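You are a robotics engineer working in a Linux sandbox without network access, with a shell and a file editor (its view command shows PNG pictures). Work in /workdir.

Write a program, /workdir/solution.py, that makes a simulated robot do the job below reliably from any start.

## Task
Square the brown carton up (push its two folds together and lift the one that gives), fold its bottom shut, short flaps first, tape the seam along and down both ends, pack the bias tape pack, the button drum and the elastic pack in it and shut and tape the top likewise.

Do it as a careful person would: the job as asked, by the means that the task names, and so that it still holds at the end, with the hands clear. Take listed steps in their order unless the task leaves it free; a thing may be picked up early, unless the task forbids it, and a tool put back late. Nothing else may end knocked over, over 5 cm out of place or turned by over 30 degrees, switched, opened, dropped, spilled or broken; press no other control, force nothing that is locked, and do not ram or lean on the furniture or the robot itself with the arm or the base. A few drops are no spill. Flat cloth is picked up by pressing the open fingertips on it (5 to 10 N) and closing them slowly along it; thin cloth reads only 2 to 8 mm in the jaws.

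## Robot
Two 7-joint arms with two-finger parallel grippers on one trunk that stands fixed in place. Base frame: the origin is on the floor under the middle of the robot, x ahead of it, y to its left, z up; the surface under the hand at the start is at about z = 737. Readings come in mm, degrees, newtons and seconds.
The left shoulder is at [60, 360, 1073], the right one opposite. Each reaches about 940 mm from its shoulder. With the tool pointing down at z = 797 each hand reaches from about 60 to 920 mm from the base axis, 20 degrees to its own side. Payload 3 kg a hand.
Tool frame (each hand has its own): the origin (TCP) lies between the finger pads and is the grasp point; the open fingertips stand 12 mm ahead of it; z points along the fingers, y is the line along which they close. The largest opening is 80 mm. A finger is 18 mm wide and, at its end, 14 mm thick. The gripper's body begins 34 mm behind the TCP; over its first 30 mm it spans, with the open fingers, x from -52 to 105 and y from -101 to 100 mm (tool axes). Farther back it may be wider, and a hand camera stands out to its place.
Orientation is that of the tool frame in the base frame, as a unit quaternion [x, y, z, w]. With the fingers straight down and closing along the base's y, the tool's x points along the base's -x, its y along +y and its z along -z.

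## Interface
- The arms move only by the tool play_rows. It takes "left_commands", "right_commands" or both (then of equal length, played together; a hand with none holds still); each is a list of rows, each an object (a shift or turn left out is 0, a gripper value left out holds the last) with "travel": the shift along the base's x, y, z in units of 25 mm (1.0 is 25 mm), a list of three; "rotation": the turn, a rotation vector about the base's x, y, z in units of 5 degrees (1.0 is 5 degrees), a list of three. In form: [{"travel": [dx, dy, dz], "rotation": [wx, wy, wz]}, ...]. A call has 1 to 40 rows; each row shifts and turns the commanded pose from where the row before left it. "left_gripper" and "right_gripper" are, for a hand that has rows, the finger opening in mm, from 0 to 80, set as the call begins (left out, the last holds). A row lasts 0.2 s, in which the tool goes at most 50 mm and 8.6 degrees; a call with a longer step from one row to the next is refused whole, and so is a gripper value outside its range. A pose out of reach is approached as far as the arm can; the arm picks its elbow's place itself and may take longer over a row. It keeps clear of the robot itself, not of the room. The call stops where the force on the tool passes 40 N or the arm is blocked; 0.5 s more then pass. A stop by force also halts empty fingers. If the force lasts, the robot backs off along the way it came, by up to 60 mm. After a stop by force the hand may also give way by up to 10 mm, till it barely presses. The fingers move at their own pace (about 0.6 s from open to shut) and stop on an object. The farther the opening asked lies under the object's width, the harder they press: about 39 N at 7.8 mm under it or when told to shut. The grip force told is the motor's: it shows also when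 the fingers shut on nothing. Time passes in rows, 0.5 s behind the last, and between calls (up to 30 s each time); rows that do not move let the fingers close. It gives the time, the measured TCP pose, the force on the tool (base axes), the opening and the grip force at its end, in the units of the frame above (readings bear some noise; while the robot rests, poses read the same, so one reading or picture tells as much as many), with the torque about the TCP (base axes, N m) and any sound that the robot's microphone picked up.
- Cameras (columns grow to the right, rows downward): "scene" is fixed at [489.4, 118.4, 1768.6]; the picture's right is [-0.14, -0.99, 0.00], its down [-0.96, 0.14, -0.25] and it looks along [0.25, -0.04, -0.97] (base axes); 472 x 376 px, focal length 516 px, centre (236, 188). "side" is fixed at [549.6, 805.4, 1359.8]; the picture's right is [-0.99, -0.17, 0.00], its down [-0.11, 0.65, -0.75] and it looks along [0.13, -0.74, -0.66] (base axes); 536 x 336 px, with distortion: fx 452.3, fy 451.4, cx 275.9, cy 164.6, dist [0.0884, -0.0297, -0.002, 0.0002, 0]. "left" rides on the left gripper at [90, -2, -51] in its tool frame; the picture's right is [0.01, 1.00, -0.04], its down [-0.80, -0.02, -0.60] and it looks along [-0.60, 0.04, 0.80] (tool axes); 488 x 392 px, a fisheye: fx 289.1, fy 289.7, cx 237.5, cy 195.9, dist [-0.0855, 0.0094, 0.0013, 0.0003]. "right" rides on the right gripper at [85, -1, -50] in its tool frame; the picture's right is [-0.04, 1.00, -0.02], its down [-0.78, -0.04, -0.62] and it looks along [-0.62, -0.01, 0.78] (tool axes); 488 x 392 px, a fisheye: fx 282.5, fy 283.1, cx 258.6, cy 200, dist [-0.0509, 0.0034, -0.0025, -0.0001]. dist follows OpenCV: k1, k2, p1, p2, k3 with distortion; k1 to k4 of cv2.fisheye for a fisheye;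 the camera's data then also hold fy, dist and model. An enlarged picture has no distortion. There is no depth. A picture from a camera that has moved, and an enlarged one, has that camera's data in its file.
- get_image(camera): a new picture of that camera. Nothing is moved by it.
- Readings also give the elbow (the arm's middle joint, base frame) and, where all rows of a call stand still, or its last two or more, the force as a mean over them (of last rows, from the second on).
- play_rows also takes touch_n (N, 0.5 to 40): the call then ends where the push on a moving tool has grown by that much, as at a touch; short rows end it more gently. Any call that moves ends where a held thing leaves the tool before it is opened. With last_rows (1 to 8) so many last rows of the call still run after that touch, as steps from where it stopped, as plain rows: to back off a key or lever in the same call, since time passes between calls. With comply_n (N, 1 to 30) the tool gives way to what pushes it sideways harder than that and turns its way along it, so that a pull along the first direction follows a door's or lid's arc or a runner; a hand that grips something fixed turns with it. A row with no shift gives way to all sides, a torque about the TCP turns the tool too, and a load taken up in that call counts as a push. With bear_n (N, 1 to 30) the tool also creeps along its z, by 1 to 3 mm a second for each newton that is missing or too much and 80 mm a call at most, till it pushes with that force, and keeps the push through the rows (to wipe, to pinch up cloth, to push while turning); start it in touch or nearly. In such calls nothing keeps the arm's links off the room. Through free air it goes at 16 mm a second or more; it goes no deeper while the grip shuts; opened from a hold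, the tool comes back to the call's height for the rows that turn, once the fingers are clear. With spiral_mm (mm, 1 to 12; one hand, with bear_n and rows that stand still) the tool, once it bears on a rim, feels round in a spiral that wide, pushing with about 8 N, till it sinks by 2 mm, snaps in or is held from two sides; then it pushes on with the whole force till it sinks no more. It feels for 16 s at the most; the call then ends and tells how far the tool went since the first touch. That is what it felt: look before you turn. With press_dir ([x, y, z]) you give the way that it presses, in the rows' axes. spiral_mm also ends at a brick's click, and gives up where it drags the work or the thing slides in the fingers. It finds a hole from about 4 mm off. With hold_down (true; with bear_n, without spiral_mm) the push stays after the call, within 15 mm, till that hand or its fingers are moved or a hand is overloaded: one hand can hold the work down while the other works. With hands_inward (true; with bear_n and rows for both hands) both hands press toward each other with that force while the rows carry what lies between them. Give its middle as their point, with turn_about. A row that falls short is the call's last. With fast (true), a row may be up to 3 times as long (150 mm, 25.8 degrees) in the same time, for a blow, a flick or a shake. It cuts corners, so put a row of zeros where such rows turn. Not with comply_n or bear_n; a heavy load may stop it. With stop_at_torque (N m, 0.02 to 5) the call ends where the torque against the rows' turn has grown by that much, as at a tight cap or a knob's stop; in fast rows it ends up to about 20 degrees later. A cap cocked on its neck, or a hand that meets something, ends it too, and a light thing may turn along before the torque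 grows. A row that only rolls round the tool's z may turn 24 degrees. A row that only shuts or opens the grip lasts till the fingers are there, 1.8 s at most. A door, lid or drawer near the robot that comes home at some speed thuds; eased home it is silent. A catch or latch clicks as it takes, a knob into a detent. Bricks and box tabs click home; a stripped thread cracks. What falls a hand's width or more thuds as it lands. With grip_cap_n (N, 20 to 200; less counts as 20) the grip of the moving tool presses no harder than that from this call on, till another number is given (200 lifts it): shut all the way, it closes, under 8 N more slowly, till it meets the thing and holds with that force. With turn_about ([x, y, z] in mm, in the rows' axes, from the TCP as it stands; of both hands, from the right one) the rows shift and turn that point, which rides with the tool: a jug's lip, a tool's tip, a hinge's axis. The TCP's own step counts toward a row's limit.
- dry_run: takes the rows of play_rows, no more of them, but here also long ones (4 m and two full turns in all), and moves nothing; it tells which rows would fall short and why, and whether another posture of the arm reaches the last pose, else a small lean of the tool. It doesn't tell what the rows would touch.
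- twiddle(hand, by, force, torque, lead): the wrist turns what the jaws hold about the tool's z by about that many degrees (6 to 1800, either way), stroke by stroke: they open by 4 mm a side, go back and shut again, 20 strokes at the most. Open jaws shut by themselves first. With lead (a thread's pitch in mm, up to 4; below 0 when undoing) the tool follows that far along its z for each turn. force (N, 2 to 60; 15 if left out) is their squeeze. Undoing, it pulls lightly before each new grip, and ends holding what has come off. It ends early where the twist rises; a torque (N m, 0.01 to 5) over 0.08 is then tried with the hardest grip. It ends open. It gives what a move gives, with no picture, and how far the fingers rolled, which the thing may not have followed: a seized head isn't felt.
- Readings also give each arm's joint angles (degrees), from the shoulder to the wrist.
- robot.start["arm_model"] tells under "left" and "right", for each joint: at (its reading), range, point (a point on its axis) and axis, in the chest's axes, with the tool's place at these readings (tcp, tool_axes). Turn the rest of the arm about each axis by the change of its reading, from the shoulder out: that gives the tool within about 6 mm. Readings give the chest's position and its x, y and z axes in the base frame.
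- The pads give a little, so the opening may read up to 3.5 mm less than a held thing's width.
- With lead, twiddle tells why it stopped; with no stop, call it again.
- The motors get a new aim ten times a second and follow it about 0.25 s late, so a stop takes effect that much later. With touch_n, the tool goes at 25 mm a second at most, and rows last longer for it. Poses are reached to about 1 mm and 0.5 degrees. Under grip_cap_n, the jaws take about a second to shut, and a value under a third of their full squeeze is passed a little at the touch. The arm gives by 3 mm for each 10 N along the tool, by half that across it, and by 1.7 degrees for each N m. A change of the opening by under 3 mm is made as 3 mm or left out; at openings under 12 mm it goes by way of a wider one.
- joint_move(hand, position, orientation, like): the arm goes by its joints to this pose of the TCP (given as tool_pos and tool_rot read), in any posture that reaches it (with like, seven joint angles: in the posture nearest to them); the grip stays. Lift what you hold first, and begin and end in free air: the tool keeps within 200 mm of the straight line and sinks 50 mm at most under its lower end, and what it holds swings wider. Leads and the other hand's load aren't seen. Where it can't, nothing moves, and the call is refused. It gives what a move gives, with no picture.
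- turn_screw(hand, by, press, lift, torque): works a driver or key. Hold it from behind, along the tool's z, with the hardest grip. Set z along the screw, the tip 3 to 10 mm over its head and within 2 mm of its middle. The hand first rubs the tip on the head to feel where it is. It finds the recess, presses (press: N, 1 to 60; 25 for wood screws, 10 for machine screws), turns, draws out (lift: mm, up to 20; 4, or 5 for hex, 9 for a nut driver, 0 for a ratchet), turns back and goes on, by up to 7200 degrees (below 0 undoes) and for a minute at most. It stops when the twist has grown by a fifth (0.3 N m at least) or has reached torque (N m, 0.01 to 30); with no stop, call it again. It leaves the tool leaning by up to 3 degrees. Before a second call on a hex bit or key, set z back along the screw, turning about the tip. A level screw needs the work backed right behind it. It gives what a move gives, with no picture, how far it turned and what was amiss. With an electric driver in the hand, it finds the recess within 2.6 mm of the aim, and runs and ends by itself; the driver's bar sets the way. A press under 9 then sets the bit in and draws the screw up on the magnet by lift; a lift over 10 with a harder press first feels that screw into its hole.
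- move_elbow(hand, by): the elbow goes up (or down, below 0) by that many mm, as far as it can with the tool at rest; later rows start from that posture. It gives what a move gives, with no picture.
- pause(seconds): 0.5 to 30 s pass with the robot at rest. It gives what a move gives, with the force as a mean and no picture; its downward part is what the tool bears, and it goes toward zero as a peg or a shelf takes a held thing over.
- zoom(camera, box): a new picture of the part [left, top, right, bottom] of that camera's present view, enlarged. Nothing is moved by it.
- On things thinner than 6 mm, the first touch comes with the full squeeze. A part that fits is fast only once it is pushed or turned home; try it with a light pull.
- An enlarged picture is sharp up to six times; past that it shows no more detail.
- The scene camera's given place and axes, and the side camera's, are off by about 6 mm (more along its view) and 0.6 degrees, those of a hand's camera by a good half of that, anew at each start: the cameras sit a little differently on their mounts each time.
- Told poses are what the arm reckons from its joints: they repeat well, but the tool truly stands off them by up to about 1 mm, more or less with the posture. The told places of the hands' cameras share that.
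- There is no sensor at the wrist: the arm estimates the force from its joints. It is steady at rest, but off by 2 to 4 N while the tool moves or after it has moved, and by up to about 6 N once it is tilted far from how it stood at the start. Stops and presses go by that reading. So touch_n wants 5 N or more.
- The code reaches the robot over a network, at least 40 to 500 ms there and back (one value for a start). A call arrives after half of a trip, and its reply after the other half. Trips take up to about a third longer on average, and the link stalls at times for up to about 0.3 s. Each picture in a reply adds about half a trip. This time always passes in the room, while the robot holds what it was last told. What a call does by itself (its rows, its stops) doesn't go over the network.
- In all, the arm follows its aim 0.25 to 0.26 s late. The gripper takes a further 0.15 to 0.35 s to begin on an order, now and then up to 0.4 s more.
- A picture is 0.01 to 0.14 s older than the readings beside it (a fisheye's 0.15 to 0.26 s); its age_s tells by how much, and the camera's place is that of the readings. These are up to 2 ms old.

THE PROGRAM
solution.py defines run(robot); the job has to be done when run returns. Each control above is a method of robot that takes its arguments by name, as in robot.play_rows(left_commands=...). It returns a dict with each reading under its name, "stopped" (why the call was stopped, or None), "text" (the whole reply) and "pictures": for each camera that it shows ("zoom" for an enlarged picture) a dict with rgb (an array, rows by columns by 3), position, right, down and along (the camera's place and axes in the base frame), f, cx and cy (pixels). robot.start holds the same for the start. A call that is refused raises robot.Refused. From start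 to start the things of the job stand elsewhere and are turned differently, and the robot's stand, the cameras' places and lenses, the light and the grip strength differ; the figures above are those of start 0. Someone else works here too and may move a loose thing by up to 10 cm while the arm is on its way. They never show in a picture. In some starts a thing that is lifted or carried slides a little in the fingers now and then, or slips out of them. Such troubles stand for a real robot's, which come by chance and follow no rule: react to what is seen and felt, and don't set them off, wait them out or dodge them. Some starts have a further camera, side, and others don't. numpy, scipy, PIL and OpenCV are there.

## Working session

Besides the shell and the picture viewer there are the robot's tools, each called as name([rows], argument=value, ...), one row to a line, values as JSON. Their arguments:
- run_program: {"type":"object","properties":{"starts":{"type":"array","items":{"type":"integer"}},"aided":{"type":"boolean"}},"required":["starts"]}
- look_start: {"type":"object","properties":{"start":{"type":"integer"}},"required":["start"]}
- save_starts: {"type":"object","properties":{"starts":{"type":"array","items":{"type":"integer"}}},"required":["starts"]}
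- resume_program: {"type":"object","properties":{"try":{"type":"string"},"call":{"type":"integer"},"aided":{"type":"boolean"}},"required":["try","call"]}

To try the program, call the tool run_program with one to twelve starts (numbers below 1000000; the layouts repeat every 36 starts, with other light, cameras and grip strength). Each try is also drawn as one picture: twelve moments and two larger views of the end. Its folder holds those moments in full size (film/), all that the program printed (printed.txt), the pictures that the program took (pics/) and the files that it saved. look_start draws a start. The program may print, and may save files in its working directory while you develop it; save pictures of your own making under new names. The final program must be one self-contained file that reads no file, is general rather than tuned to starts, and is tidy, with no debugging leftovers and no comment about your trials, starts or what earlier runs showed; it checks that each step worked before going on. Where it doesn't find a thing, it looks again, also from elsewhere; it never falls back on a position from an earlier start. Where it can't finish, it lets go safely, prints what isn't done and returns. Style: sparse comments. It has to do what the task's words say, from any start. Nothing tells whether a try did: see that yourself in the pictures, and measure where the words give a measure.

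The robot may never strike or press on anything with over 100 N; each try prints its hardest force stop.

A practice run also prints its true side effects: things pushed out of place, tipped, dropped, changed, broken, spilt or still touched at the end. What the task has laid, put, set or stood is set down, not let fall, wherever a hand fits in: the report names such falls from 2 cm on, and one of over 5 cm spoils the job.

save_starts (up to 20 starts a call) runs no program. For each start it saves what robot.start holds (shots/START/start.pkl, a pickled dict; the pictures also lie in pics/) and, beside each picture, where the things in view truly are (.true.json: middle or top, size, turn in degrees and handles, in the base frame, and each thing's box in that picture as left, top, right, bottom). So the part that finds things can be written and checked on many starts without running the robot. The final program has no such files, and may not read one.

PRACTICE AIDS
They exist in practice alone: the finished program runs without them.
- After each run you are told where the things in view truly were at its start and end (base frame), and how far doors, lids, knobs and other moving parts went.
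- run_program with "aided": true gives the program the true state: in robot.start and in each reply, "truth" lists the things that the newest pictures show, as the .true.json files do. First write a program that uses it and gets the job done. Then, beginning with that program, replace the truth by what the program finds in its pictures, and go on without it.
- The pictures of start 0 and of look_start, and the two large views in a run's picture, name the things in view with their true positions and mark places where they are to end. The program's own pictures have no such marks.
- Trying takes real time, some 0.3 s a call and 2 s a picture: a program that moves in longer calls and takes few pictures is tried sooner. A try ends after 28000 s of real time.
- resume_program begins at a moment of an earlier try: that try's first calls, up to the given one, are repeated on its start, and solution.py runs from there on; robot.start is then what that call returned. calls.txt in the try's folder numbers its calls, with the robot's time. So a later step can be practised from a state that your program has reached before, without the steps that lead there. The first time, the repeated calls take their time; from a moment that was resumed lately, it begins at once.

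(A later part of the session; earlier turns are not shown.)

```bash
cd /workdir && sed -n 1,560p solution.py
```

```text
"""Erect a flat carton, tape its bottom, pack three things in it and tape its top."""
import itertools

import cv2
import numpy as np
from scipy import ndimage, optimize
from scipy.spatial.transform import Rotation

HANDS = ('left', 'right')
X, Y, Z = np.eye(3)


class Failed(Exception):
    """A step did not work."""


class Slipped(Failed):
    """What a hand held has left it."""


class Unreached(Failed):
    """An arm could not follow its rows."""


def vec(*a):
    return np.array(a, float)


def norm(v):
    return float(np.linalg.norm(v))


def unit(v):
    v = np.asarray(v, float)
    return v / (np.linalg.norm(v, axis=-1, keepdims=True) + 1e-12)


def cos(deg):
    return np.cos(np.radians(deg))


def sin(deg):
    return np.sin(np.radians(deg))


def wrap(deg, period=360):
    return (deg + period / 2) % period - period / 2


def rot(axis, deg):
    x, y, z = unit(axis)
    k = np.array([[0, -z, y], [z, 0, -x], [-y, x, 0]])
    return np.eye(3) + sin(deg) * k + (1 - cos(deg)) * k @ k


def rotvec(m):
    return np.degrees(Rotation.from_matrix(m).as_rotvec())


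def aim(z, x):
    """Tool orientation with the fingers along z and the camera's side toward x."""
    z = unit(z)
    x = unit(x - z * (x @ z))
    return np.column_stack([x, np.cross(z, x), z])


def down(yaw):
    return rot(Z, yaw) @ aim(-Z, -X)


def ramp(a, lo, hi):
    return np.clip((a - lo) / (hi - lo), 0, 1)


def block(xs, ys, zs):
    return np.array(list(itertools.product(xs, ys, zs)), float)


def patch(u0, u1, v0, v1):
    return block(np.linspace(u0, u1, int((u1 - u0) / 25) + 2), np.linspace(v0, v1, int((v1 - v0) / 25) + 2), [0])


def disc(x, y, radius, zs, n=20):
    return np.array([(x + radius * cos(a), y + radius * sin(a), z) for a in np.arange(n) * 360 / n for z in zs])


class Frame:
    """A place and a turn about the vertical; u and v are its level axes."""

    def __init__(self, x, y, yaw, z):
        self.origin, self.yaw, self.axes = vec(x, y, z), float(yaw), rot(Z, yaw)
        self.u, self.v = self.axes[:, 0], self.axes[:, 1]
        self.state = vec(x, y, yaw, z)

    def __call__(self, u, v, w):
        return self.place(vec(u, v, w))

    def at(self, z):
        return Frame(*self.state[:3], z)

    def ahead(self, way):
        return Frame(*self(way, 0, 0)[:2], *self.state[2:])

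    def place(self, points):
        return points @ self.axes.T + self.origin

    def local(self, points):
        return (points - self.origin) @ self.axes


class View:
    """One picture with its camera's geometry and its colours freed of the camera's cast."""

    def __init__(self, pic, tone=None):
        self.pic = pic
        self.eye = vec(*pic['position'])
        self.axes = np.array([pic[k] for k in ('right', 'down', 'along')], float)
        rgb = cv2.GaussianBlur(np.asarray(pic['rgb'], np.float32), (0, 0), 0.7) + 8
        hue = np.log(rgb[..., :2] / rgb[..., 1:])
        self.tone = tone or self.find_tone(rgb, hue)
        white, gain = self.tone
        a, b = np.moveaxis((hue - white) * gain, -1, 0)
        light = rgb.mean(2)
        self.maps = {
            'light': np.minimum(light / light.mean(), 1.2),
            'dark': ramp(light / light.mean(), 0.75, 0.3),
            'table': ramp(-a, 0.04, 0.12) * ramp(b, 0.0, 0.06),
            'card': ramp(a, -0.16, 0.04) * ramp(b, 0.07, 0.17) * ramp(a, 0.5, 0.35),
            'red': ramp(a - 0.6 * np.abs(b - 0.1), 0.1, 0.4),
            'teal': ramp(-a - 1.5 * np.abs(b + 0.03), -0.02, 0.2),
            'purple': ramp(a - 1.5 * b, 0.05, 0.35) * ramp(-b, -0.03, 0.06) * ramp(a, -0.05, 0.03),
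            'orange': ramp(a, 0.11, 0.3) * ramp(b, 0.15, 0.35),
            'warm': 0.6 * (a + b),
        }
        for kind in ('teal', 'purple', 'orange'):
            self.maps[kind] = cv2.morphologyEx(self.maps[kind], cv2.MORPH_CLOSE, np.ones((7, 7)))

    @staticmethod
    def find_tone(rgb, hue):
        def mode(values, guess, radius):
            for k in (2.5, 1.5, 1, 1):
                near = values[np.linalg.norm(values - guess, axis=1) < radius * k]
                guess = np.median(near, 0) if len(near) > 50 else guess
            return guess

        low = rgb.min(2)
        white = mode(hue[(low > np.percentile(low, 90)) & (rgb.max(2) < 258)], vec(0, 0.03), 0.07)
        green = mode(hue.reshape(-1, 2) - white, vec(-0.24, 0.2), 0.09)
        return white, np.clip(0.27 / norm(green), 0.75, 1.3)

    def pixels(self, points):
        c = self.pic
        x, y, z = np.moveaxis((points - self.eye) @ self.axes.T, -1, 0)
        r = np.hypot(x, y) + 1e-9
        k = list(c.get('dist', ())) + [0] * 5
        if c.get('model') == 'fisheye':
            t = np.minimum(np.arctan2(r, z), 1.6)
            bent = t * (1 + k[0] * t**2 + k[1] * t**4 + k[2] * t**6 + k[3] * t**8)
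        else:
            t = np.minimum(r / np.maximum(z, 1e-6), 1.2)
            bent = t * (1 + k[0] * t**2 + k[1] * t**4)
        return c['cx'] + c['f'] * bent * x / r, c['cy'] + c.get('fy', c['f']) * bent * y / r

    def read(self, kind, points):
        """A colour map's values where these points show; nan outside the picture."""
        col, row = self.pixels(points)
        return ndimage.map_coordinates(self.maps[kind], [row - 0.5, col - 0.5], order=1, cval=np.nan)

    def outline(self, corners):
        """The ends of the edges that bound a convex solid in this picture."""
        rays = corners - self.eye
        basis = aim(rays.mean(0), self.axes[0])
        seen = rays @ basis
        hull = cv2.convexHull((1000 * seen[:, :2] / np.maximum(seen[:, 2:], 1)).astype(np.float32), returnPoints=False)
        return corners[hull[:, 0]], corners[np.roll(hull[:, 0], -1)]

    def contrast(self, kind, a, b, width):
        """How much more of a colour lies just inside these edges than just outside."""
        if not len(a):
            return 0.0
        n = max(2, 72 // len(a))
        on = a[:, None] + (b - a)[:, None] * ((np.arange(n) + 0.5) / n)[:, None]
        span = np.cross(unit(b - self.eye), unit(a - self.eye))
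        out = unit(span)[:, None, None] * (width * vec(0.2, 0.5, 1))[:, None]
        inner, outer = self.read(kind, np.array([on[:, :, None] - out, on[:, :, None] + out]))
        return float(np.average(np.nan_to_num(inner - outer).mean((1, 2)), weights=np.linalg.norm(span, axis=1) + 1e-9))


def climb(score, start, scales, widths):
    """Maximise score(state, width), coarse to fine; entries with a scale of zero stay."""
    state = vec(*start)
    moves = np.array([m for m in np.diag(vec(*scales)) if m.any()])
    simplex = np.vstack([np.zeros(len(moves)), 0.5 * np.eye(len(moves))])
    for width in widths:
        best = optimize.minimize(lambda x: -score(state + width * x @ moves, width), simplex[0], method='Nelder-Mead',
                                 options={'initial_simplex': simplex, 'xatol': 0.04, 'fatol': 1, 'maxfev': 300})
        state = state + width * best.x @ moves
    return state, -best.fun


def camera_shift(shots):
    """How far a hand's camera sits from its told place (tool axes), judged by its dark finger pads."""
    def score(shift, width):
        total = 0
        for view, pos, turn, opening in shots:
            lines = [vec((8.3, 1.5, 11), (8.3, 9.3, 11), (8.3, 9.3, -4.1), (-5, 9.3, -4.1)) + Y * opening / 2]
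            lines.append(lines[0][::-1] * vec(1, -1, 1))
            lines = (np.array(lines) - shift) @ turn.T + pos
            total += view.contrast('dark', lines[:, :-1].reshape(-1, 3), lines[:, 1:].reshape(-1, 3), width)
        return total

    steps = range(-12, 13, 3)
    starts = [max(block([x], steps, steps), key=lambda s: score(s, 3)) for x in range(-10, 11, 4)]
    return max((climb(score, start, (2, 1, 1), (3, 1.5)) for start in starts), key=lambda f: f[1])[0]


def fit_solids(views, kind, solids, start, scales, widths):
    """Fit the outlines of solids(state) to a colour; gives the state and the mean contrast."""
    def score(state, width):
        return np.mean([v.contrast(kind, *v.outline(s), width) for s in solids(state) for v in views])

    return climb(score, start, scales, widths)


CELL = 4
PLAN = np.stack(np.meshgrid(np.arange(160, 1060, CELL), np.arange(-640, 860, CELL), [0.0], indexing='ij'), -1)[:, :, 0]


def from_above(views, kind, z):
    """A colour as each view shows it on the level z; nan where the view has nothing."""
    return np.array([v.read(kind, PLAN + Z * z) for v in views], np.float32)


def blend(maps):
    return np.nansum(maps, 0) / np.maximum(np.isfinite(maps).sum(0), 1).astype(np.float32)


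def search(inside, outside, distance, reach, rim, yaws):
    """The place and turn at which a shape, given by its signed distance, best fits two plan maps."""
    steps = np.arange(-reach // CELL, reach // CELL + 1) * CELL
    found = []
    for yaw in yaws:
        d = distance(*(block(steps, steps, [0]) @ rot(Z, yaw)).T[:2]).reshape(len(steps), -1)
        core, ring = np.float32(d < 0), np.float32((d > CELL) & (d < rim))
        fit = cv2.filter2D(inside, -1, core / core.sum(), borderType=cv2.BORDER_CONSTANT)
        fit *= cv2.filter2D(outside, -1, ring / ring.sum(), borderType=cv2.BORDER_CONSTANT)
        at = np.unravel_index(fit.argmax(), fit.shape)
        found.append((fit[at], *PLAN[at][:2], yaw))
    return max(found)


FLAT = block((-183.5, 183.5), (-126.5, 126.5), (0, 11))
FLAT_RIM = np.vstack([block(np.linspace(-184, 184, 30), (-127, 127), [0]), block((-184, 184), np.linspace(-127, 127, 20), [0])])


def fit_flat(views, guess, free_height=False, widths=(24, 10, 5)):
    state, quality = fit_solids(views, 'card', lambda s: [Frame(*s).place(FLAT)], guess.state, (1, 1, 0.3, free_height), widths)
    return Frame(*state) if quality > 0.25 and abs(state[3] - guess.origin[2]) < 16 else None


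def find_flat(views, z):
    """The flat carton, with u toward the fold that gives."""
    card, bright, table = (from_above(views, kind, z + 8) for kind in ('card', 'light', 'table'))
    quality, *state = search(blend(card * ramp(bright, 0.7, 1.05)), blend(table),
                             lambda u, v: np.maximum(abs(u) - 187, abs(v) - 127), 260, 30, range(0, 180, 6))
    flat = fit_flat(views, Frame(*state, z), widths=(30, 20)) if quality > 0.33 else None
    if flat is None:
        return None

    def slots(side):
        across = block(side * np.arange(22, 53), [-115, -100, -85, -70, 70, 85, 100, 115], [9]).reshape(31, 8, 3)
        light = np.array([v.read('light', flat.place(across)) for v in views])
        return np.nansum(np.median(light, 1) - light.min(1))

    return flat if slots(-1) > slots(1) else Frame(*(flat.state + vec(0, 0, 180, 0)))


GUN_HANDLE = block((-111, 18), (-10.5, 10.5), (14, 44))
GUN_HUB = disc(76, 26, 37, [57])
GUN_ROLL = disc(76, 26, 55, (2, 55))
GUN_NOSE = disc(180, -34, 14, (2, 56), 8)
GUN_ROOM = np.vstack([patch(-150, 30, -120, 120), patch(30, 195, -80, 80)])
GUN_ROLLER = vec(183, -32.5, 29)
GUN_WIDTH = 22.3
GUN_RESTS = {'plate': (0, 0, 29), 'hub': (176, 3, 23), 'roller': (90, 7, 24), 'roll': (-90, 21, 50)}  # roll, pitch, height


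class Gun(Frame):
    """The tape gun as it lies: the origin is on the table under the grip on its handle, u points to its head."""

    def __init__(self, x, y, yaw, z, rest='plate'):
        super().__init__(x, y, yaw, z)
        roll, pitch, self.height = GUN_RESTS[rest]
        self.rest, self.turn = rest, self.axes @ rot(Y, -pitch) @ rot(X, roll)

    def part(self, points):
        return (points - 29 * Z) @ self.turn.T + self.origin + self.height * Z


def find_gun(view, z):
    """The tape gun where it lies on its plate."""
    red = blend(from_above([view], 'red', z + 44))
    quality, *state = search(red, 1 - red, lambda u, v: np.minimum(np.maximum(abs(u + 49) - 63, abs(v) - 12),
                                                                  np.hypot(u - 76, v - 26) - 37), 160, 30, range(-180, 180, 6))
    state, contrast = fit_solids([view], 'red', lambda s: [Frame(*s).place(GUN_HANDLE), Frame(*s).place(GUN_HUB)],
                                 (*state, z), (1, 1, 0.5, 0), (24, 16, 10, 6, 3))
    return Gun(*state) if quality > 0.35 and contrast > 0.3 else None


def find_fallen_gun(view, z):
    """The tape gun on any of its sides, as a red bar with the roll's outline at one end, and how well it fits."""
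    def score(state, width, rest):
        gun = Gun(*state, rest)
        handle, roll, roller = (view.contrast(kind, *view.outline(gun.part(solid)), max(width, least))
                                for kind, solid, least in (('red', GUN_HANDLE, 0), ('table', GUN_ROLL, 8), ('table', GUN_NOSE, 8)))
        hub = gun.part(GUN_HUB)
        shown = unit(view.eye - hub[0]) @ gun.turn[:, 2] > 0.25
        return handle - roll - roller / 2 + (view.contrast('red', *view.outline(hub), width) - 0.2 if shown else 0)

    red = blend(from_above([view], 'red', z + 34))
    _, x, y, yaw = search(red, (1 - red)**2, lambda u, v: np.maximum(abs(u) - 60, abs(v) - 14), 100, 36, range(0, 180, 6))
    fits = [(*climb(lambda s, w: score(s, w, rest), (x + 47 * cos(a), y + 47 * sin(a), a, z), (1, 1, 0.5, 0), (20, 10, 5)), rest)
            for a in (yaw, yaw - 180) for rest in GUN_RESTS]
    state, quality, rest = max(fits, key=lambda f: f[1])
    return Gun(*state, rest), quality


def brick(*size):
    """A box on each of its faces, the largest first."""
    return [block((-size[a] / 2, size[a] / 2), (-size[b] / 2, size[b] / 2), (0, size[c])) for a, b, c in ((0, 1, 2), (0, 2, 1), (1, 2, 0))]


GOODS = {
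    'bias tape pack': ('teal', brick(70, 45, 30)),
    'button drum': ('purple', [disc(0, 0, 24.5, (0, 32)), disc(0, 24.5, 24.5, (-16, 16))[:, (0, 2, 1)]]),
    'elastic pack': ('orange', brick(60, 40, 28)),
}


def spot_goods(view, name, z, region):
    """The rough place of one of the goods, by its colour."""
    colour = blend(from_above([view], GOODS[name][0], z + 30))
    quality, x, y, _ = search(colour * region, (1 - colour)**2,
                              lambda u, v: np.interp(np.hypot(u, v), (0, 26, 55, 99), (-9, 0, CELL, 48)), 84, 30, [0])
    return vec(x, y, z) if quality > 0.12 else None


def fit_goods(views, name, spot, tumbled):
    """How well one of the goods fits at a spot, its foot and its shape as it lies."""
    kind, shapes = GOODS[name]
    around = np.nanmean(views[-1].read('table', spot + disc(0, 0, 55, [0], 36)))
    foot = spot[2] + (0 if around > 0.75 else 11)

    def fit(shape, state, free_size, widths):
        length, width, _ = np.ptp(shape, axis=0)
        return fit_solids(views, kind, lambda s: [Frame(*s[:3], foot).place(shape * (1 + 0.08 * np.tanh(s[3])))],
                          state, (1, 1, 3 * (length > width + 5), 0.3 * free_size), widths)

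    best = 0, None, None
    for shape in shapes if tumbled else shapes[:1]:
        state, _ = max((fit(shape, (*spot[:2], yaw, 0), False, (12, 6)) for yaw in range(0, 180, 45)), key=lambda f: f[1])
        state, quality = fit(shape, state, True, (5, 3))
        if quality > best[0] + 0.02:
            best = quality, Frame(*state[:3], foot), shape * (1 + 0.08 * np.tanh(state[3]))
    return best


def inside_colours(view, foot):
    """How much of the colour of each of the goods shows over the carton's floor; card is near to orange, but less warm."""
    points = foot.place(block(range(-108, 109, 4), range(-72, 73, 4), [35])).reshape(55, 37, 3)
    return {name: view.read('warm' if kind == 'orange' else kind, points) for name, (kind, _) in GOODS.items()}


def tube(angle):
    """The corners of the carton lying on a long wall, opened by this angle, in the flat carton's frame."""
    low = block((-183.5 - 5 * sin(angle), 33.5 + 5 * sin(angle)), (-126.5, 126.5), (0, 7))
    return np.vstack([low, low + 150 * vec(cos(angle), 0, sin(angle))])


def fit_tube(views, guess):
    """The frame of the lying carton and how far it is open."""
    state, quality = max((fit_solids(views, 'card', lambda s: [Frame(*s[:4]).place(tube(np.clip(s[4], 0, 130)))],
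                                     (*guess.state, angle), (1, 1, 0.3, 0, 0.6), (30, 14, 6, 4))
                          for angle in (10, 75)), key=lambda f: f[1])
    return (Frame(*state[:4]), state[4]) if quality > 0.25 else (None, 0)


def fit_box(views, guess, table, spread, skew=0):
    """The frame of the standing carton, from its foot and its upright edges, and how far it is out of square."""
    height = guess.origin[2] - table
    shape = block((-113.5, 113.5), (-78.5, 78.5), (-height, 0))

    def score(state, width):
        corners = Frame(*state[:4]).place(shape + np.outer(shape[:, 1], (sin(state[4]), cos(state[4]) - 1, 0)))
        total = 0
        for view in views:
            a, b = view.outline(corners)
            low = np.minimum(a[:, 2], b[:, 2]) < table + 1
            total += view.contrast('card', a[low], b[low], width)
        return total / len(views)

    steps, turns = np.arange(-spread, spread + 1, 24), np.arange(-spread // 3, spread // 3 + 1, 8)
    starts = [vec(*guess.state, skew) + vec(*shift, 0, 0) for shift in block(steps, steps, turns)]
    state, _ = climb(score, max(starts, key=lambda s: score(s, 26)), (1, 1, 0.4, 0, 0), (20,))
    state, quality = climb(score, state, (1, 1, 0.4, 0, 0.6 * (len(views) > 1)), (10, 5, 3))
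    return (Frame(*state[:4]), state[4]) if quality > 0.3 else (None, 0)


def cleaned(free):
    """A map of free room without its specks; the things in it keep their corners."""
    coarse = ndimage.median_filter(free, 9)
    return coarse & (ndimage.median_filter(free, 3) | ndimage.minimum_filter(coarse, 7))


class Bench:
    """The table's near edge and the room between the things on it; the carton counts as room."""

    def __init__(self, views, flat, gun):
        free = np.nan_to_num(from_above(views, 'table', flat.origin[2])).max(0) > 0.5
        free |= (abs(flat.local(PLAN))[..., :2] < (194, 136)).all(-1)
        free = cleaned(free)
        ys = np.flatnonzero(abs(PLAN[0, :, 1] - 100) < 340)[::6]
        x, y = PLAN[free[:, ys].argmax(0), ys, :2].T
        self.slope = np.median((x[10:] - x[:-10]) / (y[10:] - y[:-10]))
        self.edge = np.median(x - self.slope * y)
        free |= self.inset(PLAN) < 30
        self.free = cleaned(free | (abs(gun.local(PLAN) - vec(40, 17, 0))[..., :2] < (165, 76)).all(-1))
        self.measure(free & ~(abs(gun.local(PLAN) - X * 40)[..., :2] < (158, 22)).all(-1))

    def measure(self, free):
        self.gaps = CELL * (ndimage.distance_transform_edt(free) - ndimage.distance_transform_edt(~free))

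    def inset(self, points):
        return points[..., 0] - self.edge - self.slope * points[..., 1]

    def room(self, points):
        cells = np.moveaxis((points - PLAN[0, 0])[..., :2] / CELL, -1, 0)
        return ndimage.map_coordinates(self.gaps, cells, order=1, mode='nearest')

    def crowding(self, points, margin):
        return (np.maximum(margin - self.room(points), 0)**2).sum(-1)

    def spot(self, footprint, wish, states, inset):
        """The place nearest to the wish at which a footprint has room."""
        def cost(frame):
            off = (frame.state - wish.state) * vec(1, 1, 4, 0)
            return self.crowding(frame.place(footprint), 20) + off @ off / 30 + 50 * max(inset - self.inset(frame.origin), 0)**2

        return min((Frame(*s, wish.origin[2]) for s in states), key=cost)

    def route(self, flat, goal):
        """Frames through which the flat carton can slide to the goal."""
        a, b = flat.state, goal.state.copy()
        b[2] = a[2] + wrap(b[2] - a[2])

        def path(x, y, early, late):
            vias = [vec(x, y, a[2] + (b[2] - a[2]) * k, a[3]) for k in (early, late)]
            return [Frame(*s) for p, q in zip([a, *vias], [*vias, b]) for s in np.linspace(p, q, 7)[1:]]

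        def cost(frames):
            places = np.array([f.place(FLAT_RIM) for f in [flat, *frames]])
            overhang = np.maximum(75 - self.inset(np.array([f.origin for f in frames])), 0)
            return self.crowding(places, 26).sum() / 8 + 5 * overhang @ overhang + np.linalg.norm(np.diff(places, axis=0), axis=2).mean(1).sum()

        vias = block(np.arange(-45, 140, 30) + b[0], np.arange(-90, 91, 30) + (a[1] + b[1]) / 2, [0])[:, :2]
        direct = path(*(a + b)[:2] / 2, 0.5, 0.5)
        return min([direct] + [path(*via, *turns) for via in vias for turns in ((0, 1), (0.5, 0.5), (0, 0.5))], key=cost)


class Arm:
    """The kinematics of one arm."""

    def __init__(self, model, chest):
        self.at, self.axes, self.points = vec(*model['at']), unit(model['axis']), np.array(model['point']) + chest
        self.tcp, self.turn = vec(*model['tcp']) + chest, np.array(model['tool_axes']).T
        self.low, self.high = np.array(model['range']).T
        self.shoulder = self.points[0]

    def forward(self, joints):
        turn, shift, axes, points = np.eye(3), np.zeros(3), [], []
        for axis, point, angle in zip(self.axes, self.points, joints - self.at):
            axes.append(turn @ axis)
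            points.append(turn @ point + shift)
            turn = turn @ rot(axis, angle)
            shift = points[-1] - turn @ point
        return turn @ self.tcp + shift, turn @ self.turn, np.array(axes), np.array(points)

    def posture(self, pose, roll=-45):
        """Joint angles with the elbow up that give a pose, and their least distance from the joints' ends."""
        joints = vec(10, 20, 0, 110, 0, 60, roll)
        for _ in range(60):
            pos, turn, axes, points = self.forward(joints)
            error = np.r_[(pose[0] - pos) / 300, np.radians(rotvec(pose[1] @ turn.T))]
            jacobian = np.vstack([np.cross(axes, pos - points).T / 300, axes.T])
            inverse = jacobian.T @ np.linalg.inv(jacobian @ jacobian.T + 1e-4 * np.eye(6))
            upright = -0.5 * np.radians(joints[2]) * np.eye(7)[2]
            step = np.degrees(inverse @ (error - jacobian @ upright) + upright)
            joints = joints + step * min(1, 15 / (abs(step).max() + 1e-9))
            joints[:6] = np.clip(joints, self.low, self.high)[:6]
            if abs(step).max() < 0.1:
                break
        middle = (self.low[6] + self.high[6]) / 2
        joints[6] = middle + wrap(joints[6] - middle)
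        margin = min(*(joints - self.low), *(self.high - joints), joints[3] - 30)
        return joints, margin if norm(error) < 0.01 else -300 * norm(error)


class Rig:
    """Both arms and the cameras. A pose is a pair of a position and an orientation matrix."""

    def __init__(self, robot):
        self.robot, self.now, self.heard, self.settled = robot, robot.start, '', True
        self.arms = {h: Arm(robot.start['arm_model'][h], vec(*robot.start['chest position'])) for h in HANDS}
        self.aims = {h: self.pose(h) for h in HANDS}
        self.tones, self.shifts = {}, {}

    def pose(self, hand):
        return vec(*self.now[hand + '_tool_pos']), Rotation.from_quat(self.now[hand + '_tool_rot']).as_matrix()

    def force(self, hand):
        return vec(*self.now[hand + '_wrist_force'])

    def width(self, hand):
        return self.now[hand + '_grip_width']

    def reachable(self, hand, pose):
        """A pose in free air, moved as far as it would stretch or cramp the arm."""
        arm = self.arms[hand]
        out = (pose[0] - arm.shoulder) * (1, 1, 0)
        ease = unit(out) * np.sign(450 - norm(out))
        return next((p for p in (shifted(pose, ease * d) for d in range(0, 300, 10)) if 38 < arm.posture(p)[0][3] < 167), pose)

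    def go(self, left=(), right=(), step=45, turn=8, still=0, opening=None, **options):
        """Lead the hands through their poses in step; tells whether a touch that was asked for ended it."""
        paths = {h: path for h, path in zip(HANDS, (left, right)) if path}
        rows = {h: [] for h in paths}
        for i in range(max(map(len, paths.values()))):
            goals = {h: path[min(i, len(path) - 1)] for h, path in paths.items()}
            moves = {h: (p - self.aims[h][0], rotvec(r @ self.aims[h][1].T)) for h, (p, r) in goals.items()}
            n = int(max(max(norm(a) / step, norm(b) / turn) for a, b in moves.values())) + 1
            for h, (a, b) in moves.items():
                rows[h] += [{'travel': (a / n / 25).tolist(), 'rotation': (b / n / 5).tolist()}] * n
            self.aims.update(goals)
        rows = {h: r + [{'travel': [0, 0, 0]}] * still for h, r in rows.items()}
        grips = {} if opening is None else {h + '_gripper': float(w) for h, w in zip(paths, np.clip(opening, (0, 0), 80))}
        for i in range(0, max(map(len, rows.values())), 40):
            self.now = self.robot.play_rows(**{h + '_commands': r[i:i + 40] for h, r in rows.items()}, **grips, **options)
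            self.heard += ' '.join(line for line in self.now['text'].split('\n') if 'heard' in line)
            self.settled, grips = still > 1, {}
            if self.now['stopped']:
                return self.after_stop({h: [self.aims[h]] for h in HANDS if h not in paths}, 'touch_n' in options)
            if 'out of reach' in self.now['text']:
                short = max(norm(self.pose(h)[0] - self.aims[h][0]) for h in paths)
                self.aims.update({h: self.pose(h) for h in paths})
                if short > 10:
                    raise Unreached('a pose is out of reach')
                break
        return False

    def after_stop(self, idle, feeling):
```

```bash
cd /workdir && sed -n 561,1080p solution.py
```

```text
        """A stop slackens both arms; a hand that only held something down takes up its pressure again."""
        why, slipped = self.now['stopped'], 'left the tool' in self.now['text']
        self.aims = {h: self.pose(h) for h in HANDS}
        if any(norm(path[0][0] - self.aims[h][0]) > 2 for h, path in idle.items()):
            self.go(**idle, step=3)
        if slipped or not feeling:
            raise (Slipped if slipped else Failed)(why)
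        return True

    def move(self, hand, *poses, **options):
        return self.go(**{hand: poses}, **options)

    def both(self, *pairs, **options):
        return self.go(*zip(*pairs), **options)

    def nudge(self, hand, shift, **options):
        return self.move(hand, shifted(self.aims[hand], shift), **options)

    def grip(self, hand, opening, **options):
        self.move(hand, self.aims[hand], opening=opening, still=5, **options)
        return self.width(hand)

    def swing(self, hand, pose):
        """Go through free air by the joints, which also unwinds the wrist and raises the elbow."""
        arm = self.arms[hand]
        joints, _ = arm.posture(pose)
        for _ in range(3):
            try:
                self.now = self.robot.joint_move(hand=hand, position=pose[0].tolist(), like=joints.tolist(),
                                                 orientation=Rotation.from_matrix(pose[1]).as_quat().tolist())
            except self.robot.Refused:
                continue
            self.aims[hand], self.settled = self.pose(hand), False
            return self.after_stop({}, False) if self.now['stopped'] else None
        way = np.linspace(self.now[hand + '_joint angles'], joints, 9)[1:-1]
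        places = np.linspace(self.aims[hand][0], pose[0], 9)[1:-1]
        return self.move(hand, *((place, arm.forward(q)[1]) for place, q in zip(places, way)), pose)

    def fly(self, left=(), right=(), **options):
        """Go through free air, by the joints if the straight way runs into their ends."""
        try:
            self.go(left, right, **options)
        except Unreached:
            for hand, path in zip(HANDS, (left, right)):
                if path:
                    self.swing(hand, path[-1])

    def raise_elbow(self, hand):
        if abs(self.now[hand + '_joint angles'][2]) > 22:
            self.now, self.settled = self.robot.move_elbow(hand=hand, by=150), False

    def look(self, camera):
        if not self.settled:
            self.now, self.settled = self.robot.pause(seconds=0.5), True
        view = View(self.robot.get_image(camera=camera)['pictures'][camera], self.tones.get(camera))
        self.tones[camera] = view.tone
        if camera in self.shifts:
            view.eye += self.pose(camera)[1] @ self.shifts[camera] if camera in HANDS else self.shifts[camera]
        return view


def shifted(pose, shift):
    return pose[0] + shift, pose[1]


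def touching(point, normal, turn, opening=0, side=None):
    """The pose in which the fingertips, or only the one toward side, meet a plane at this point."""
    spans = (-opening / 2 - 13.5, opening / 2 + 13.5) if side is None else np.sign(turn[:, 1] @ side) * (opening / 2 + vec(0, 13.5))
    tips = block((-9, 9), spans, [12]) @ turn.T
    gaps = tips @ normal - (tips @ normal).min()
    lead = np.average(tips - np.outer(gaps, normal), 0, np.exp(-gaps))
    return point - lead, turn


TIP = 12.4
RIM_UPSIDE_DOWN, RIM_UPRIGHT = 173, 99.5
BODY = np.vstack([block((-22, 22), np.linspace(-103, 103, 7), (-34, -112)), block((-57, 65, 110), (-40, 0, 40), (-46, -100)),
                  disc(0, 0, 52, (-150, -210), 8)])
PACK_LEAN = 8
PLACES = {'bias tape pack': (-27, 8), 'button drum': (39, 14), 'elastic pack': (-24, 38)}


class Job:
    """The carton's frame has u along its seam, to the right or away, and its origin level with the upper flaps' creases."""

    def __init__(self, robot):
        self.rig = Rig(robot)
        self.table, self.flat, self.opened, self.box, self.skew = 737.0, None, 0, None, 0
        self.gun, self.gun_home, self.hold, self.laid, self.rolled = None, None, None, set(), set()
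        self.empty, self.taken_at, self.goods, self.tumbled, self.blocked = None, None, {}, set(), []
        self.bench, self.lay_at, self.fold_at, self.tape_at, self.turn_at = None, None, None, None, None

    def steps(self):
        return [
            ('find the carton and the tape gun', self.survey),
            ('slide the carton into reach', self.slide),
            ('square the carton up', self.square),
            ('stand it upside down', self.stand_up),
            ('fold the short bottom flaps', lambda: self.fold_short_flaps(0)),
            ('fold the long bottom flaps', lambda: self.fold_long_flaps(False)),
            ('tape the bottom', self.tape),
            ('turn the carton over', self.turn_over),
            ('open it wide', self.open_wide),
            *((f'pack the {name}', lambda name=name: self.pack(name)) for name in GOODS),
            ('fold the short top flaps', lambda: self.fold_short_flaps(-66)),
            ('fold the long top flaps', lambda: self.fold_long_flaps(True)),
            ('tape the top', self.tape),
        ]

    def insist(self, what, work, recover):
        """Repeat a piece of work until it is done; a slip counts for less than a fault."""
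        faults = 0
        while faults < 16:
            try:
                if faults:
                    recover()
                return work()
            except Failed as trouble:
                print(f'{what} stopped:', trouble)
                faults += 1 if isinstance(trouble, Slipped) else 3
        raise Failed(f'{what.lower()} fails again and again')

    def lift_hands(self, height=300, hands=HANDS):
        rig = self.rig
        rig.fly(**{h: [rig.reachable(h, self.raised(rig.aims[h], height))] for h in hands}, step=25)

    def within_reach(self, hand, point, reach=750):
        out = (point - self.rig.arms[hand].shoulder) * (1, 1, 0)
        return point - unit(out) * max(norm(out) - reach, 0)

    def travel(self, pair):
        """Bring both hands to these poses, by the joints where they have far to turn."""
        rig = self.rig
        if all(norm(rotvec(pose[1] @ rig.aims[h][1].T)) < 95 and abs(rig.now[h + '_joint angles'][2]) < 35 for h, pose in zip(HANDS, pair)):
            rig.fly(pair[:1], pair[1:])
        else:
            for hand, pose in zip(HANDS, pair):
                rig.swing(hand, pose)

    def veer(self, hand, pose, **options):
        """Take a hand, pointing down, to a pose the way round that its wrist allows."""
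        (a, start), (b, end), middle = self.rig.aims[hand], pose, {'left': -50, 'right': 70}[hand]
        first, last = (middle + wrap(np.degrees(np.arctan2(-r[1, 0], -r[0, 0])) - middle) for r in (start, end))
        halfway = [((a + b) / 2, rot(Z, (last - first) / 2) @ start)] if abs(last - first) > 120 else []
        self.rig.fly(**{hand: [self.rig.reachable(hand, p) for p in (*halfway, pose)]}, **options)

    def in_carton(self, points):
        return np.maximum((124, 92) - abs(self.box.local(points))[..., :2], 0).min(-1)

    def intrusion(self, pose):
        """How far a hand that is low over the table would reach into the standing carton."""
        return self.in_carton(pose[0] + BODY @ pose[1].T).max()

    def watch(self, middle, half, height, yaw=0):
        """Look at a place from its left and from its right."""
        at = Frame(*middle[:2], yaw, self.table)
        self.travel([(self.within_reach(h, at(0, s * half, height)), down(yaw - s * 90)) for h, s in zip(HANDS, (1, -1))])
        return [self.rig.look(h) for h in HANDS]

    def overview(self, n=0):
        x, left, right, yaw = ((430, 520, -320, 25), (480, 630, -220, 40), (500, 410, -330, 10))[n]
        self.rig.swing('right', (vec(x + 40, right, 1120), down(yaw)))
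        self.rig.swing('left', (vec(x, left, 1120), down(-yaw)))
        return [self.rig.look(camera) for camera in ('left', 'right', 'scene')]

    def survey(self):
        rig = self.rig
        shots = {h: [(View(rig.now['pictures'][h]), *rig.pose(h), rig.width(h))] for h in HANDS}
        for hand, view in zip(HANDS, self.overview()):
            rig.shifts[hand] = camera_shift(shots[hand] + [(view, *rig.pose(hand), rig.width(hand))])
        self.map_bench()

    def map_bench(self):
        for n in range(3):
            views = self.overview(n)
            self.flat = find_flat(views, self.table)
            self.gun = find_gun(views[0], self.table) or find_gun(views[2], self.table)
            if self.flat and self.gun:
                break
        else:
            raise Failed('the tape gun is not in sight' if self.flat else 'the carton is not in sight')
        close = fit_flat(self.watch(self.flat.origin, 170, 190), self.flat, True, (30, 20, 10, 5))
        by_scene = close and fit_flat(views[2:], self.flat.at(close.origin[2]))
        if by_scene and norm(close.origin - by_scene.origin) < 45:
            self.flat, self.table = close, close.origin[2]
            views[2].eye += close.origin - by_scene.origin
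            self.rig.shifts['scene'] = views[2].eye - views[2].pic['position']
        self.plan_places(views)

    def plan_places(self, views):
        """Choose where the carton is squared, folded, taped and turned, with room for the hands around it."""
        self.bench = bench = Bench(views, self.flat, self.gun)
        self.tape_at = bench.spot(np.vstack([patch(-260, 130, -100, 100), patch(130, 240, 20, 120), patch(-20, 60, 100, 220)]),
                                  Frame(550, min(self.gun.origin[1] - 250, 100), 15, self.table),
                                  block(range(540, 561, 10), range(20, 161, 10), [15]), 130)
        lane = self.tape_at.origin[1]
        lanes = lane + np.arange(-60, 41, 10)
        self.turn_at = bench.spot(np.vstack([patch(-130, 130, -100, 160), patch(-70, 70, -200, 200)]), Frame(530, lane, 10, self.table),
                                  block(range(500, 561, 10), lanes, [10]), 130)
        self.fold_at = bench.spot(np.vstack([patch(-135, 135, -90, 135), patch(-235, 235, 20, 70), patch(-255, -125, 145, 195)]),
                                  Frame(470, lane, -90, self.table), block(range(400, 521, 10), lanes, [-90]), 100)
        uncramped = [s for s in block(range(380, 541, 15), range(-60, 241, 15), (-96, -90, -84)) if s[0] - 200 * cos(s[2]) > 390]
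        hands = patch(-215, 215, -130, 130), patch(-345, 345, -30, 30), patch(-280, -215, -105, 105)
        self.lay_at = bench.spot(np.vstack([FLAT_RIM * 1.06, *hands]), Frame(490, 60, -90, self.table), uncramped, 85)

    def see_flat(self):
        for _ in range(4):
            if self.opened < 10:
                found = fit_flat(self.watch(self.flat.origin, 170, 170), self.flat)
            else:
                found, self.opened = fit_tube(self.watch(self.flat(-60, 0, 0), 230, 280), self.flat)
            if found is None:
                self.map_bench()
                continue
            moved, self.flat = norm(found.origin - self.flat.origin), found
            if moved < 30:
                return
        raise Failed('the flat carton is not in sight')

    def feel(self, hand, depth):
        """Lower a hand until its fingertips touch; gives the height of what they touch."""
        if not self.rig.nudge(hand, -depth * Z, step=2, touch_n=7):
            raise Failed('the fingers met nothing')
        return self.rig.pose(hand)[0][2] - TIP

    def slide(self, within=20):
        for _ in range(7):
            self.see_flat()
            if self.opened > 40 or norm((self.flat.origin - self.lay_at.origin)[:2]) + abs(wrap(self.flat.yaw - self.lay_at.yaw)) * 2 < within:
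                return
            route = self.bench.route(self.flat, self.lay_at)
            whole = abs(route[-1].yaw - self.flat.yaw)
            share = whole / np.ceil(whole / 62 + 1e-6)
            self.drag([self.flat] + [f for f in route if abs(f.yaw - self.flat.yaw) < share + 1])
        raise Failed('the carton does not slide')

    def drag(self, frames):
        """Slide the flat carton through these frames under a fingertip of each hand."""
        rig = self.rig
        spots = block(range(-160, 161, 20), range(-105, 106, 35), [0])
        tracks = np.array([f.place(spots) for f in frames])
        strain = [np.maximum(abs(np.linalg.norm((tracks - rig.arms[h].shoulder)[..., :2], axis=2) - 525).max(0) - 230, 0)
                  + np.maximum(25 - self.bench.inset(tracks).min(0), 0) for h in HANDS]
        apart = (tracks[:, :, None, 1] - tracks[:, None, :, 1]).min(0)
        cost = (20 * (strain[0][:, None] + strain[1] + np.maximum(225 - apart, 0))
                + np.linalg.norm(spots[:, None] + spots, axis=2) + np.linalg.norm(spots[:, None] - spots, axis=2) / 2)
        pair = spots[list(np.unravel_index(cost.argmin(), cost.shape))]
        middle = (frames[0].yaw + frames[-1].yaw) / 2

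        def poses(frame, heights):
            return [(vec(*frame.place(p)[:2], z), down(frame.yaw - middle - s * 90)) for p, z, s in zip(pair, heights, (1, -1))]

        rig.both(poses(frames[0], [self.table + 110] * 2), poses(frames[0], [self.table + 38] * 2), opening=0, step=25, still=1)
        tops = vec(*(self.feel(h, 36) for h in HANDS))
        self.table = tops.mean() - 10.5
        rig.both(poses(frames[0], tops + TIP - 3.5), step=2)
        self.flat = frames[-1].at(self.table)
        try:
            rig.both(*(poses(f, tops + TIP - 3.5) for f in frames[1:]), step=18, turn=5)
        except Failed as trouble:
            print('Sliding stopped:', trouble)
        self.lift_hands(110)

    def square(self):
        for _ in range(4):
            try:
                self.open_tube()
            except Failed as trouble:
                print('Squaring stopped:', trouble)
                self.rig.nudge('right', self.flat.u * 70 + Z * 10, step=10)
            self.lift_hands(260)
            self.opened = 75
            self.slide(within=35)
            if self.opened > 60:
                return
        raise Failed('the carton does not stay open')

    def open_tube(self):
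        """Push the folds together, lift the one that gives, then bend the creases past square so that they stay."""
        rig, flat = self.rig, self.flat

        def stop(u, w, lean=0, v=0):
            return self.flat(-u, v, w), rot(flat.v, -lean) @ down(flat.yaw)

        def lever(u, w):
            return self.flat(u, 0, w), down(flat.yaw + 180)

        def arc(angle, out=0):
            return lever(44 + 150 * cos(angle) + out, 10 + 150 * sin(angle))

        def hook(angle, press=-1, out=0):
            lean = np.interp(angle, (84, 104), (12, 2))
            tip = self.flat(150 * cos(angle) - 49 + out, 0, 8 + 150 * sin(angle) - press)
            return touching(tip, Z, aim(-flat.u * sin(lean) - Z * cos(lean), -flat.v), 80, -flat.u)

        shut = self.opened < 12
        rig.both(*((stop(207, w), lever(207, w if shut else 170)) for w in (170, 30)), opening=40, step=25, still=1)
        level = self.feel('left', 28)
        if abs(level - self.table) > 5.5:
            raise Failed('a finger came down on the carton')
        self.table, self.flat = level, flat.at(level)
        if shut:
            rig.both((stop(207, 13.5), lever(207, 14)), step=5)
            rig.both((stop(197, 13.5), lever(197, 14)), (stop(186, 13.5), lever(186, 17.5)), step=3)
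            if self.pressure() < 18:
                raise Failed('the folds are not between the fingers')
            rig.move('right', *(lever(184 - w * w / 300, 17.5 + w) for w in (4, 12, 20, 30, 40)), step=3)
            rig.move('left', stop(193, 13.5))
            rig.move('right', *map(arc, (20, 30, 45)), step=8)
            if self.pressure() > 44:
                rig.move('right', arc(30), arc(20), lever(192, 20), step=8)
                raise Failed('the fold does not give')
            rig.move('left', stop(194, 15.5, 3), stop(200, 17, 25), turn=2.5)
            rig.move('right', *map(arc, (60, 75, 60, 45, 35, 25)), arc(25, 30), lever(215, 125), step=10)
        else:
            rig.move('left', stop(215, 30, 25), stop(215, 17, 25), stop(200, 17, 25), step=8)
        low = 19 if shut else self.opened - 5
        rig.move('right', hook(low, -50, 16), opening=80)
        rig.move('right', hook(low, 0, 16), *map(hook, np.linspace(low, 55, 4)), step=8)
        rig.move('left', stop(199, 21, 30))
        rig.move('right', hook(70, 1), hook(84, 10), step=8)
        rig.raise_elbow('left')
        rig.move('left', stop(214, 31, 30), stop(219, 90, 30, 50), stop(370, 230, 10, 110), step=25)
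        rig.move('right', hook(94, 10), *(hook(angle, 8) for angle in (104, 118, 133, 118, 104, 86)), hook(74, -8), hook(68, -50), step=9)

    def see_box(self, guess, lane):
        """Find the standing carton near a guess."""
        for half, height, spread in ((235, 300, 24), (300, 380, 120)):
            found, skew = fit_box(self.watch(guess.origin, half, height, lane), guess, self.table, spread)
            if found:
                self.box, self.skew = found, skew
                return
        raise Failed('the carton is not where it was set')

    def stand_up(self):
        rig, flat = self.rig, self.flat
        middle, goal = flat(-75 + 116 * cos(self.opened) / sin(self.opened), 0, 120), self.fold_at.at(self.table)

        def clamp(point, gap, roll, u):
            return [(point + s * u * (124 + gap), aim(-s * u, rot(-u, roll - 12) @ Z)) for s in (-1, 1)]

        self.travel(clamp(middle + Z * 160, 70, 0, flat.u))
        rig.both(clamp(middle + Z * 70, 30, 0, flat.u), clamp(middle, 20, 0, flat.u), opening=40, step=25)
        self.squeeze(clamp(middle, -3, 0, flat.u))
        rig.both(clamp(middle + Z * 90, -3, 0, flat.u), *(clamp(goal(0, 44, w), -3, 90, goal.u) for w in (210, 140)), step=15)
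        rig.both(clamp(goal(0, 44, 126), -3, 90, goal.u), step=3)
        rig.both(clamp(goal(0, 44, 127), 25, 90, goal.u), step=8)
        rig.both(clamp(goal(0, 44, 200), 30, 70, goal.u), clamp(goal(0, 44, 320), 100, 0, goal.u))
        self.see_box(goal.at(self.table + RIM_UPSIDE_DOWN), 0)

    def pressure(self):
        """How hard the hands press toward each other, both counted."""
        rig = self.rig
        return (rig.force('left') - rig.force('right')) @ unit((rig.aims['left'][0] - rig.aims['right'][0]) * (1, 1, 0))

    def squeeze(self, pair):
        self.rig.both(pair, step=4)
        if self.pressure() < 10:
            raise Failed('the carton is not between the hands')

    def flap(self, side, along, angle, radius, off=0):
        """A point off the outer face of a flap that is turned inward by this angle, and that face's normal."""
        box = self.box
        out = {'left': -box.u, 'right': box.u, 'near': -box.v, 'far': box.v}[side]
        crease = box(0, along, 0) + 112 * out if side in HANDS else box(along, 0, 4) + 77 * out
        normal = out * cos(angle) + Z * sin(angle)
        return crease + (Z * cos(angle) - out * sin(angle)) * radius + normal * (2 + off), normal

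    def raised(self, pose, height=300):
        return vec(*pose[0][:2], max(pose[0][2], self.table + height)), pose[1]

    def pinch(self, hand):
        if not 1.5 < self.rig.grip(hand, 0, grip_cap_n=200) < 7:
            self.rig.grip(hand, 40)
            raise Failed('the fingers missed the flap')

    def fold_short_flaps(self, far_angle):
        """Fold each short flap against the other hand, and tip the far long flap over them so that they stay down."""
        rig, box = self.rig, self.box
        level, steep = aim(box.u * cos(12) - Z * sin(12), Z), aim(-Z, -box.v)

        def left(angle, radius, off=0):
            return self.flap('left', -38, angle, radius, off)[0] - level @ vec(-9, 0, 12), level

        def right(angle, radius, off=0):
            return self.flap('right', -38, angle, radius, off)[0] + box.u * 33.5 + Z * TIP, steep

        def end(angle, along=-93, off=0):
            point, normal = self.flap('far', along, angle, 58, off - 2)
            return point, rot(normal, 10) @ aim(box.u, np.cross(box.u, normal))

        def far(angle, off=0):
            return touching(*self.flap('far', 70, angle, 44 / sin(angle), off), steep, 80)

        self.travel([self.raised(left(0, 0, 90), 320), self.raised(right(0, 0, 90), 320)])
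        rig.both((left(0, 0, 40), right(0, 62, 40)), (left(0, 0, 10), right(0, 62, 12)), opening=(0, 40), step=25)
        rig.both(*((left(0, 0, 3), right(*p)) for p in ((0, 62), (15, 60), (30, 58), (45, 58), (60, 60), (75, 62), (90, 62, -5))), step=8)
        rig.move('left', left(0, 10, 14), left(0, 62, 14), step=20)
        rig.move('left', *(left(*p) for p in ((0, 62), (15, 59), (30, 56), (45, 50), (60, 42), (75, 36), (90, 33, -10))), step=8)
        rig.move('right', (box(80, -38, 19), steep), (box(35, -38, 20), steep), step=8)
        rig.grip('right', 80)
        rig.move('right', (box(0, -38, 22), steep), (box(0, -38, 12.5), steep), step=8)
        if rig.force('right')[2] > 20:
            raise Failed('the short flaps do not go down')
        rig.move('left', (box(-100, -38, 30), level), (box(-170, -38, 45), level), step=15)
        rig.move('left', end(far_angle, -140), opening=64)
        rig.move('left', end(far_angle), step=12)
        self.pinch('left')
        rig.move('left', *map(end, np.linspace(far_angle, 60, 10)[1:]), turn=6)
        rig.move('right', (box(0, -38, 72), steep), (box(70, 42, 72), steep), far(60, 2), step=18)
        rig.move('left', end(60, off=7), opening=22, still=3)
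        rig.move('left', end(60, -160, 7), step=15)
        rig.move('right', far(75), far(90), far(90, -6), step=6, still=2)
        rig.move('left', self.raised(end(0, -260)))
        if far_angle:
            self.press_far_flap(-92)
        rig.move('right', (box(70, 36, 60), steep), (box(95, 36, 104), steep), step=20)
        self.take_near_flap()

    def on_far_flap(self, along, radius, off):
        box = self.box
        return touching(*self.flap('far', along, 90, radius, off), aim(box.u * 0.14 - box.v * sin(35) - Z * cos(35), -box.u))

    def press_far_flap(self, along):
        rig, on, start = self.rig, self.on_far_flap, max(along - 35, -92)
        rig.swing('left', self.raised(on(along - 78, 0, 0)))
        rig.move('left', on(start - 18, 20, 95), on(start, 28, 78), opening=0)
        rig.move('left', on(along, 45, -6), step=4)

    def take_near_flap(self):
        turn = aim(-Z, self.box.u)
        self.rig.move('right', (self.box(78, -77, 106), turn), opening=44)
        self.rig.move('right', (self.box(78, -77, 66), turn), step=10)
        self.pinch('right')

    def tow(self, goal, hands=('right',)):
        """Slide the carton to another place by the flap that the right hand holds."""
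        start, end = self.box.state, goal.at(self.box.origin[2]).state
        end[2] = start[2] + wrap(end[2] - start[2])
        frames = [Frame(*s) for s in np.linspace(start, end, 9)[1:]]
        held = {h: (self.box.local(self.rig.aims[h][0]), self.box.axes.T @ self.rig.aims[h][1]) for h in hands}
        self.rig.go(**{h: [(f.place(pos), f.axes @ turn) for f in frames] for h, (pos, turn) in held.items()}, turn=6.5)
        if self.rig.width('right') < 1.5:
            raise Slipped('the flap slipped from the fingers')
        self.box = frames[-1]

    def fold_long_flaps(self, far_held):
        """Turn the carton lengthwise and shut it; the right hand stays on the seam."""
        self.tow(self.tape_at, HANDS if far_held else ['right'])
        rig, box = self.rig, self.box
        aslant = unit(box.u - box.v)

        def near(angle, off=0):
            turn = aim(-aslant * sin(30) - Z * cos(30), aslant)
            return touching(*self.flap('near', 17, angle, 58 - angle / 9, off), turn, 80, -box.v)

        if far_held:
            rig.move('left', self.on_far_flap(-92, 45, 3), self.on_far_flap(-40, 45, 3), self.on_far_flap(-42, 45, -7), step=6)
        else:
            self.press_far_flap(-42)
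        rig.grip('right', 80)
        rig.move('right', near(0, 15))
        rig.move('right', *map(near, range(0, 81, 20)), near(90, -9), step=8)
        if rig.pose('right')[0][2] > near(90, 6)[0][2]:
            raise Failed('the long flaps do not lie flat')
        rig.nudge('left', 40 * (box.v + Z), step=15)

    def shove(self, goal):
        """Push the shut carton away along its seam, as far as a goal."""
        rig, box = self.rig, self.box
        way = box.local(goal.origin)[0]
        if way < 20:
            return

        def behind(u, w):
            return box(u - 123, 0, w), down(box.yaw)

        rig.go([(self.within_reach('left', box(way, 300, 130)), rig.aims['left'][1])], [behind(-22, 110), behind(-22, 45)], opening=80)
        rig.move('right', behind(-22, -14), behind(way, -14), behind(way - 12, -14), step=9)
        rig.move('right', behind(way - 12, 110))
        rig.raise_elbow('right')
        self.box = box.ahead(way)

    def turn_over(self):
        """Tip the carton over twice between both hands, end over end."""
        self.shove(self.turn_at)
        self.see_box(self.box, self.box.yaw)
        rig, start, foot = self.rig, self.box.at(self.table), self.turn_at.at(self.table)

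        def clamp(u, w, roll, gap=-6, pitch=0, at=foot):
            turns = [rot(at.u, s * pitch) @ aim(-s * at.v, rot(at.v, roll) @ Z) for s in (1, -1)]
            return [touching(at(u, s * (79 + gap), w), s * at.v, turn, 50) for s, turn in zip((1, -1), turns)]

        self.travel(clamp(0, 300, -35, 90, at=start))
        rig.both(clamp(-45, 210, -35, 25, at=start), clamp(-45, 135, -35, 18, at=start), opening=50, step=30)
        self.squeeze(clamp(-45, 135, -35, at=start))
        rig.both(clamp(-45, 222, -35, at=start), clamp(25, 222, 55), clamp(25, 172, 55), step=18)
        rig.both(clamp(25, 158, 55), step=3)
        rig.both(clamp(25, 159, 55, 20), step=8)
        rig.both(clamp(-20, 159, -17, 20), clamp(-20, 159, -90, 20))
        self.squeeze(clamp(-20, 159, -90))
        rig.both(clamp(-20, 198, -90), clamp(45, 198, 0), clamp(45, 150, 0), clamp(45, 104, 0, pitch=14), step=18)
        rig.both(clamp(45, 87, 0, pitch=14), step=3)
        rig.both(clamp(45, 89, 0, 15, 14), step=8)
        rig.both(clamp(45, 200, 0, 30, 14), clamp(0, 300, 0, 90, 14))
        self.see_box(foot.at(self.table + RIM_UPRIGHT), foot.yaw)

    def open_wide(self):
        """Bend the far flap outward to let the hand's camera by, and turn the carton crosswise for packing."""
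        rig, box = self.rig, self.box

        def inside(angle, off=0, radius=58):
            point, normal = self.flap('far', -25, -angle, radius, -4 - off)
            return touching(point, -normal, aim(-box.v * sin(10) - Z * cos(10), box.v))

        rig.move('right', self.raised((box(78, -77, 0), aim(-Z, box.u)), 260))
        self.take_near_flap()
        rig.move('left', inside(0, 10, 150), inside(0, 10, 95), opening=60)
        rig.move('left', inside(0, 10), *map(inside, (20, 45, 70, 90, 110, 130, 110, 90, 70)), inside(60, 10, 100), step=9)
        rig.move('left', self.raised((self.fold_at(-235, 0, 0), down(-90))))
```

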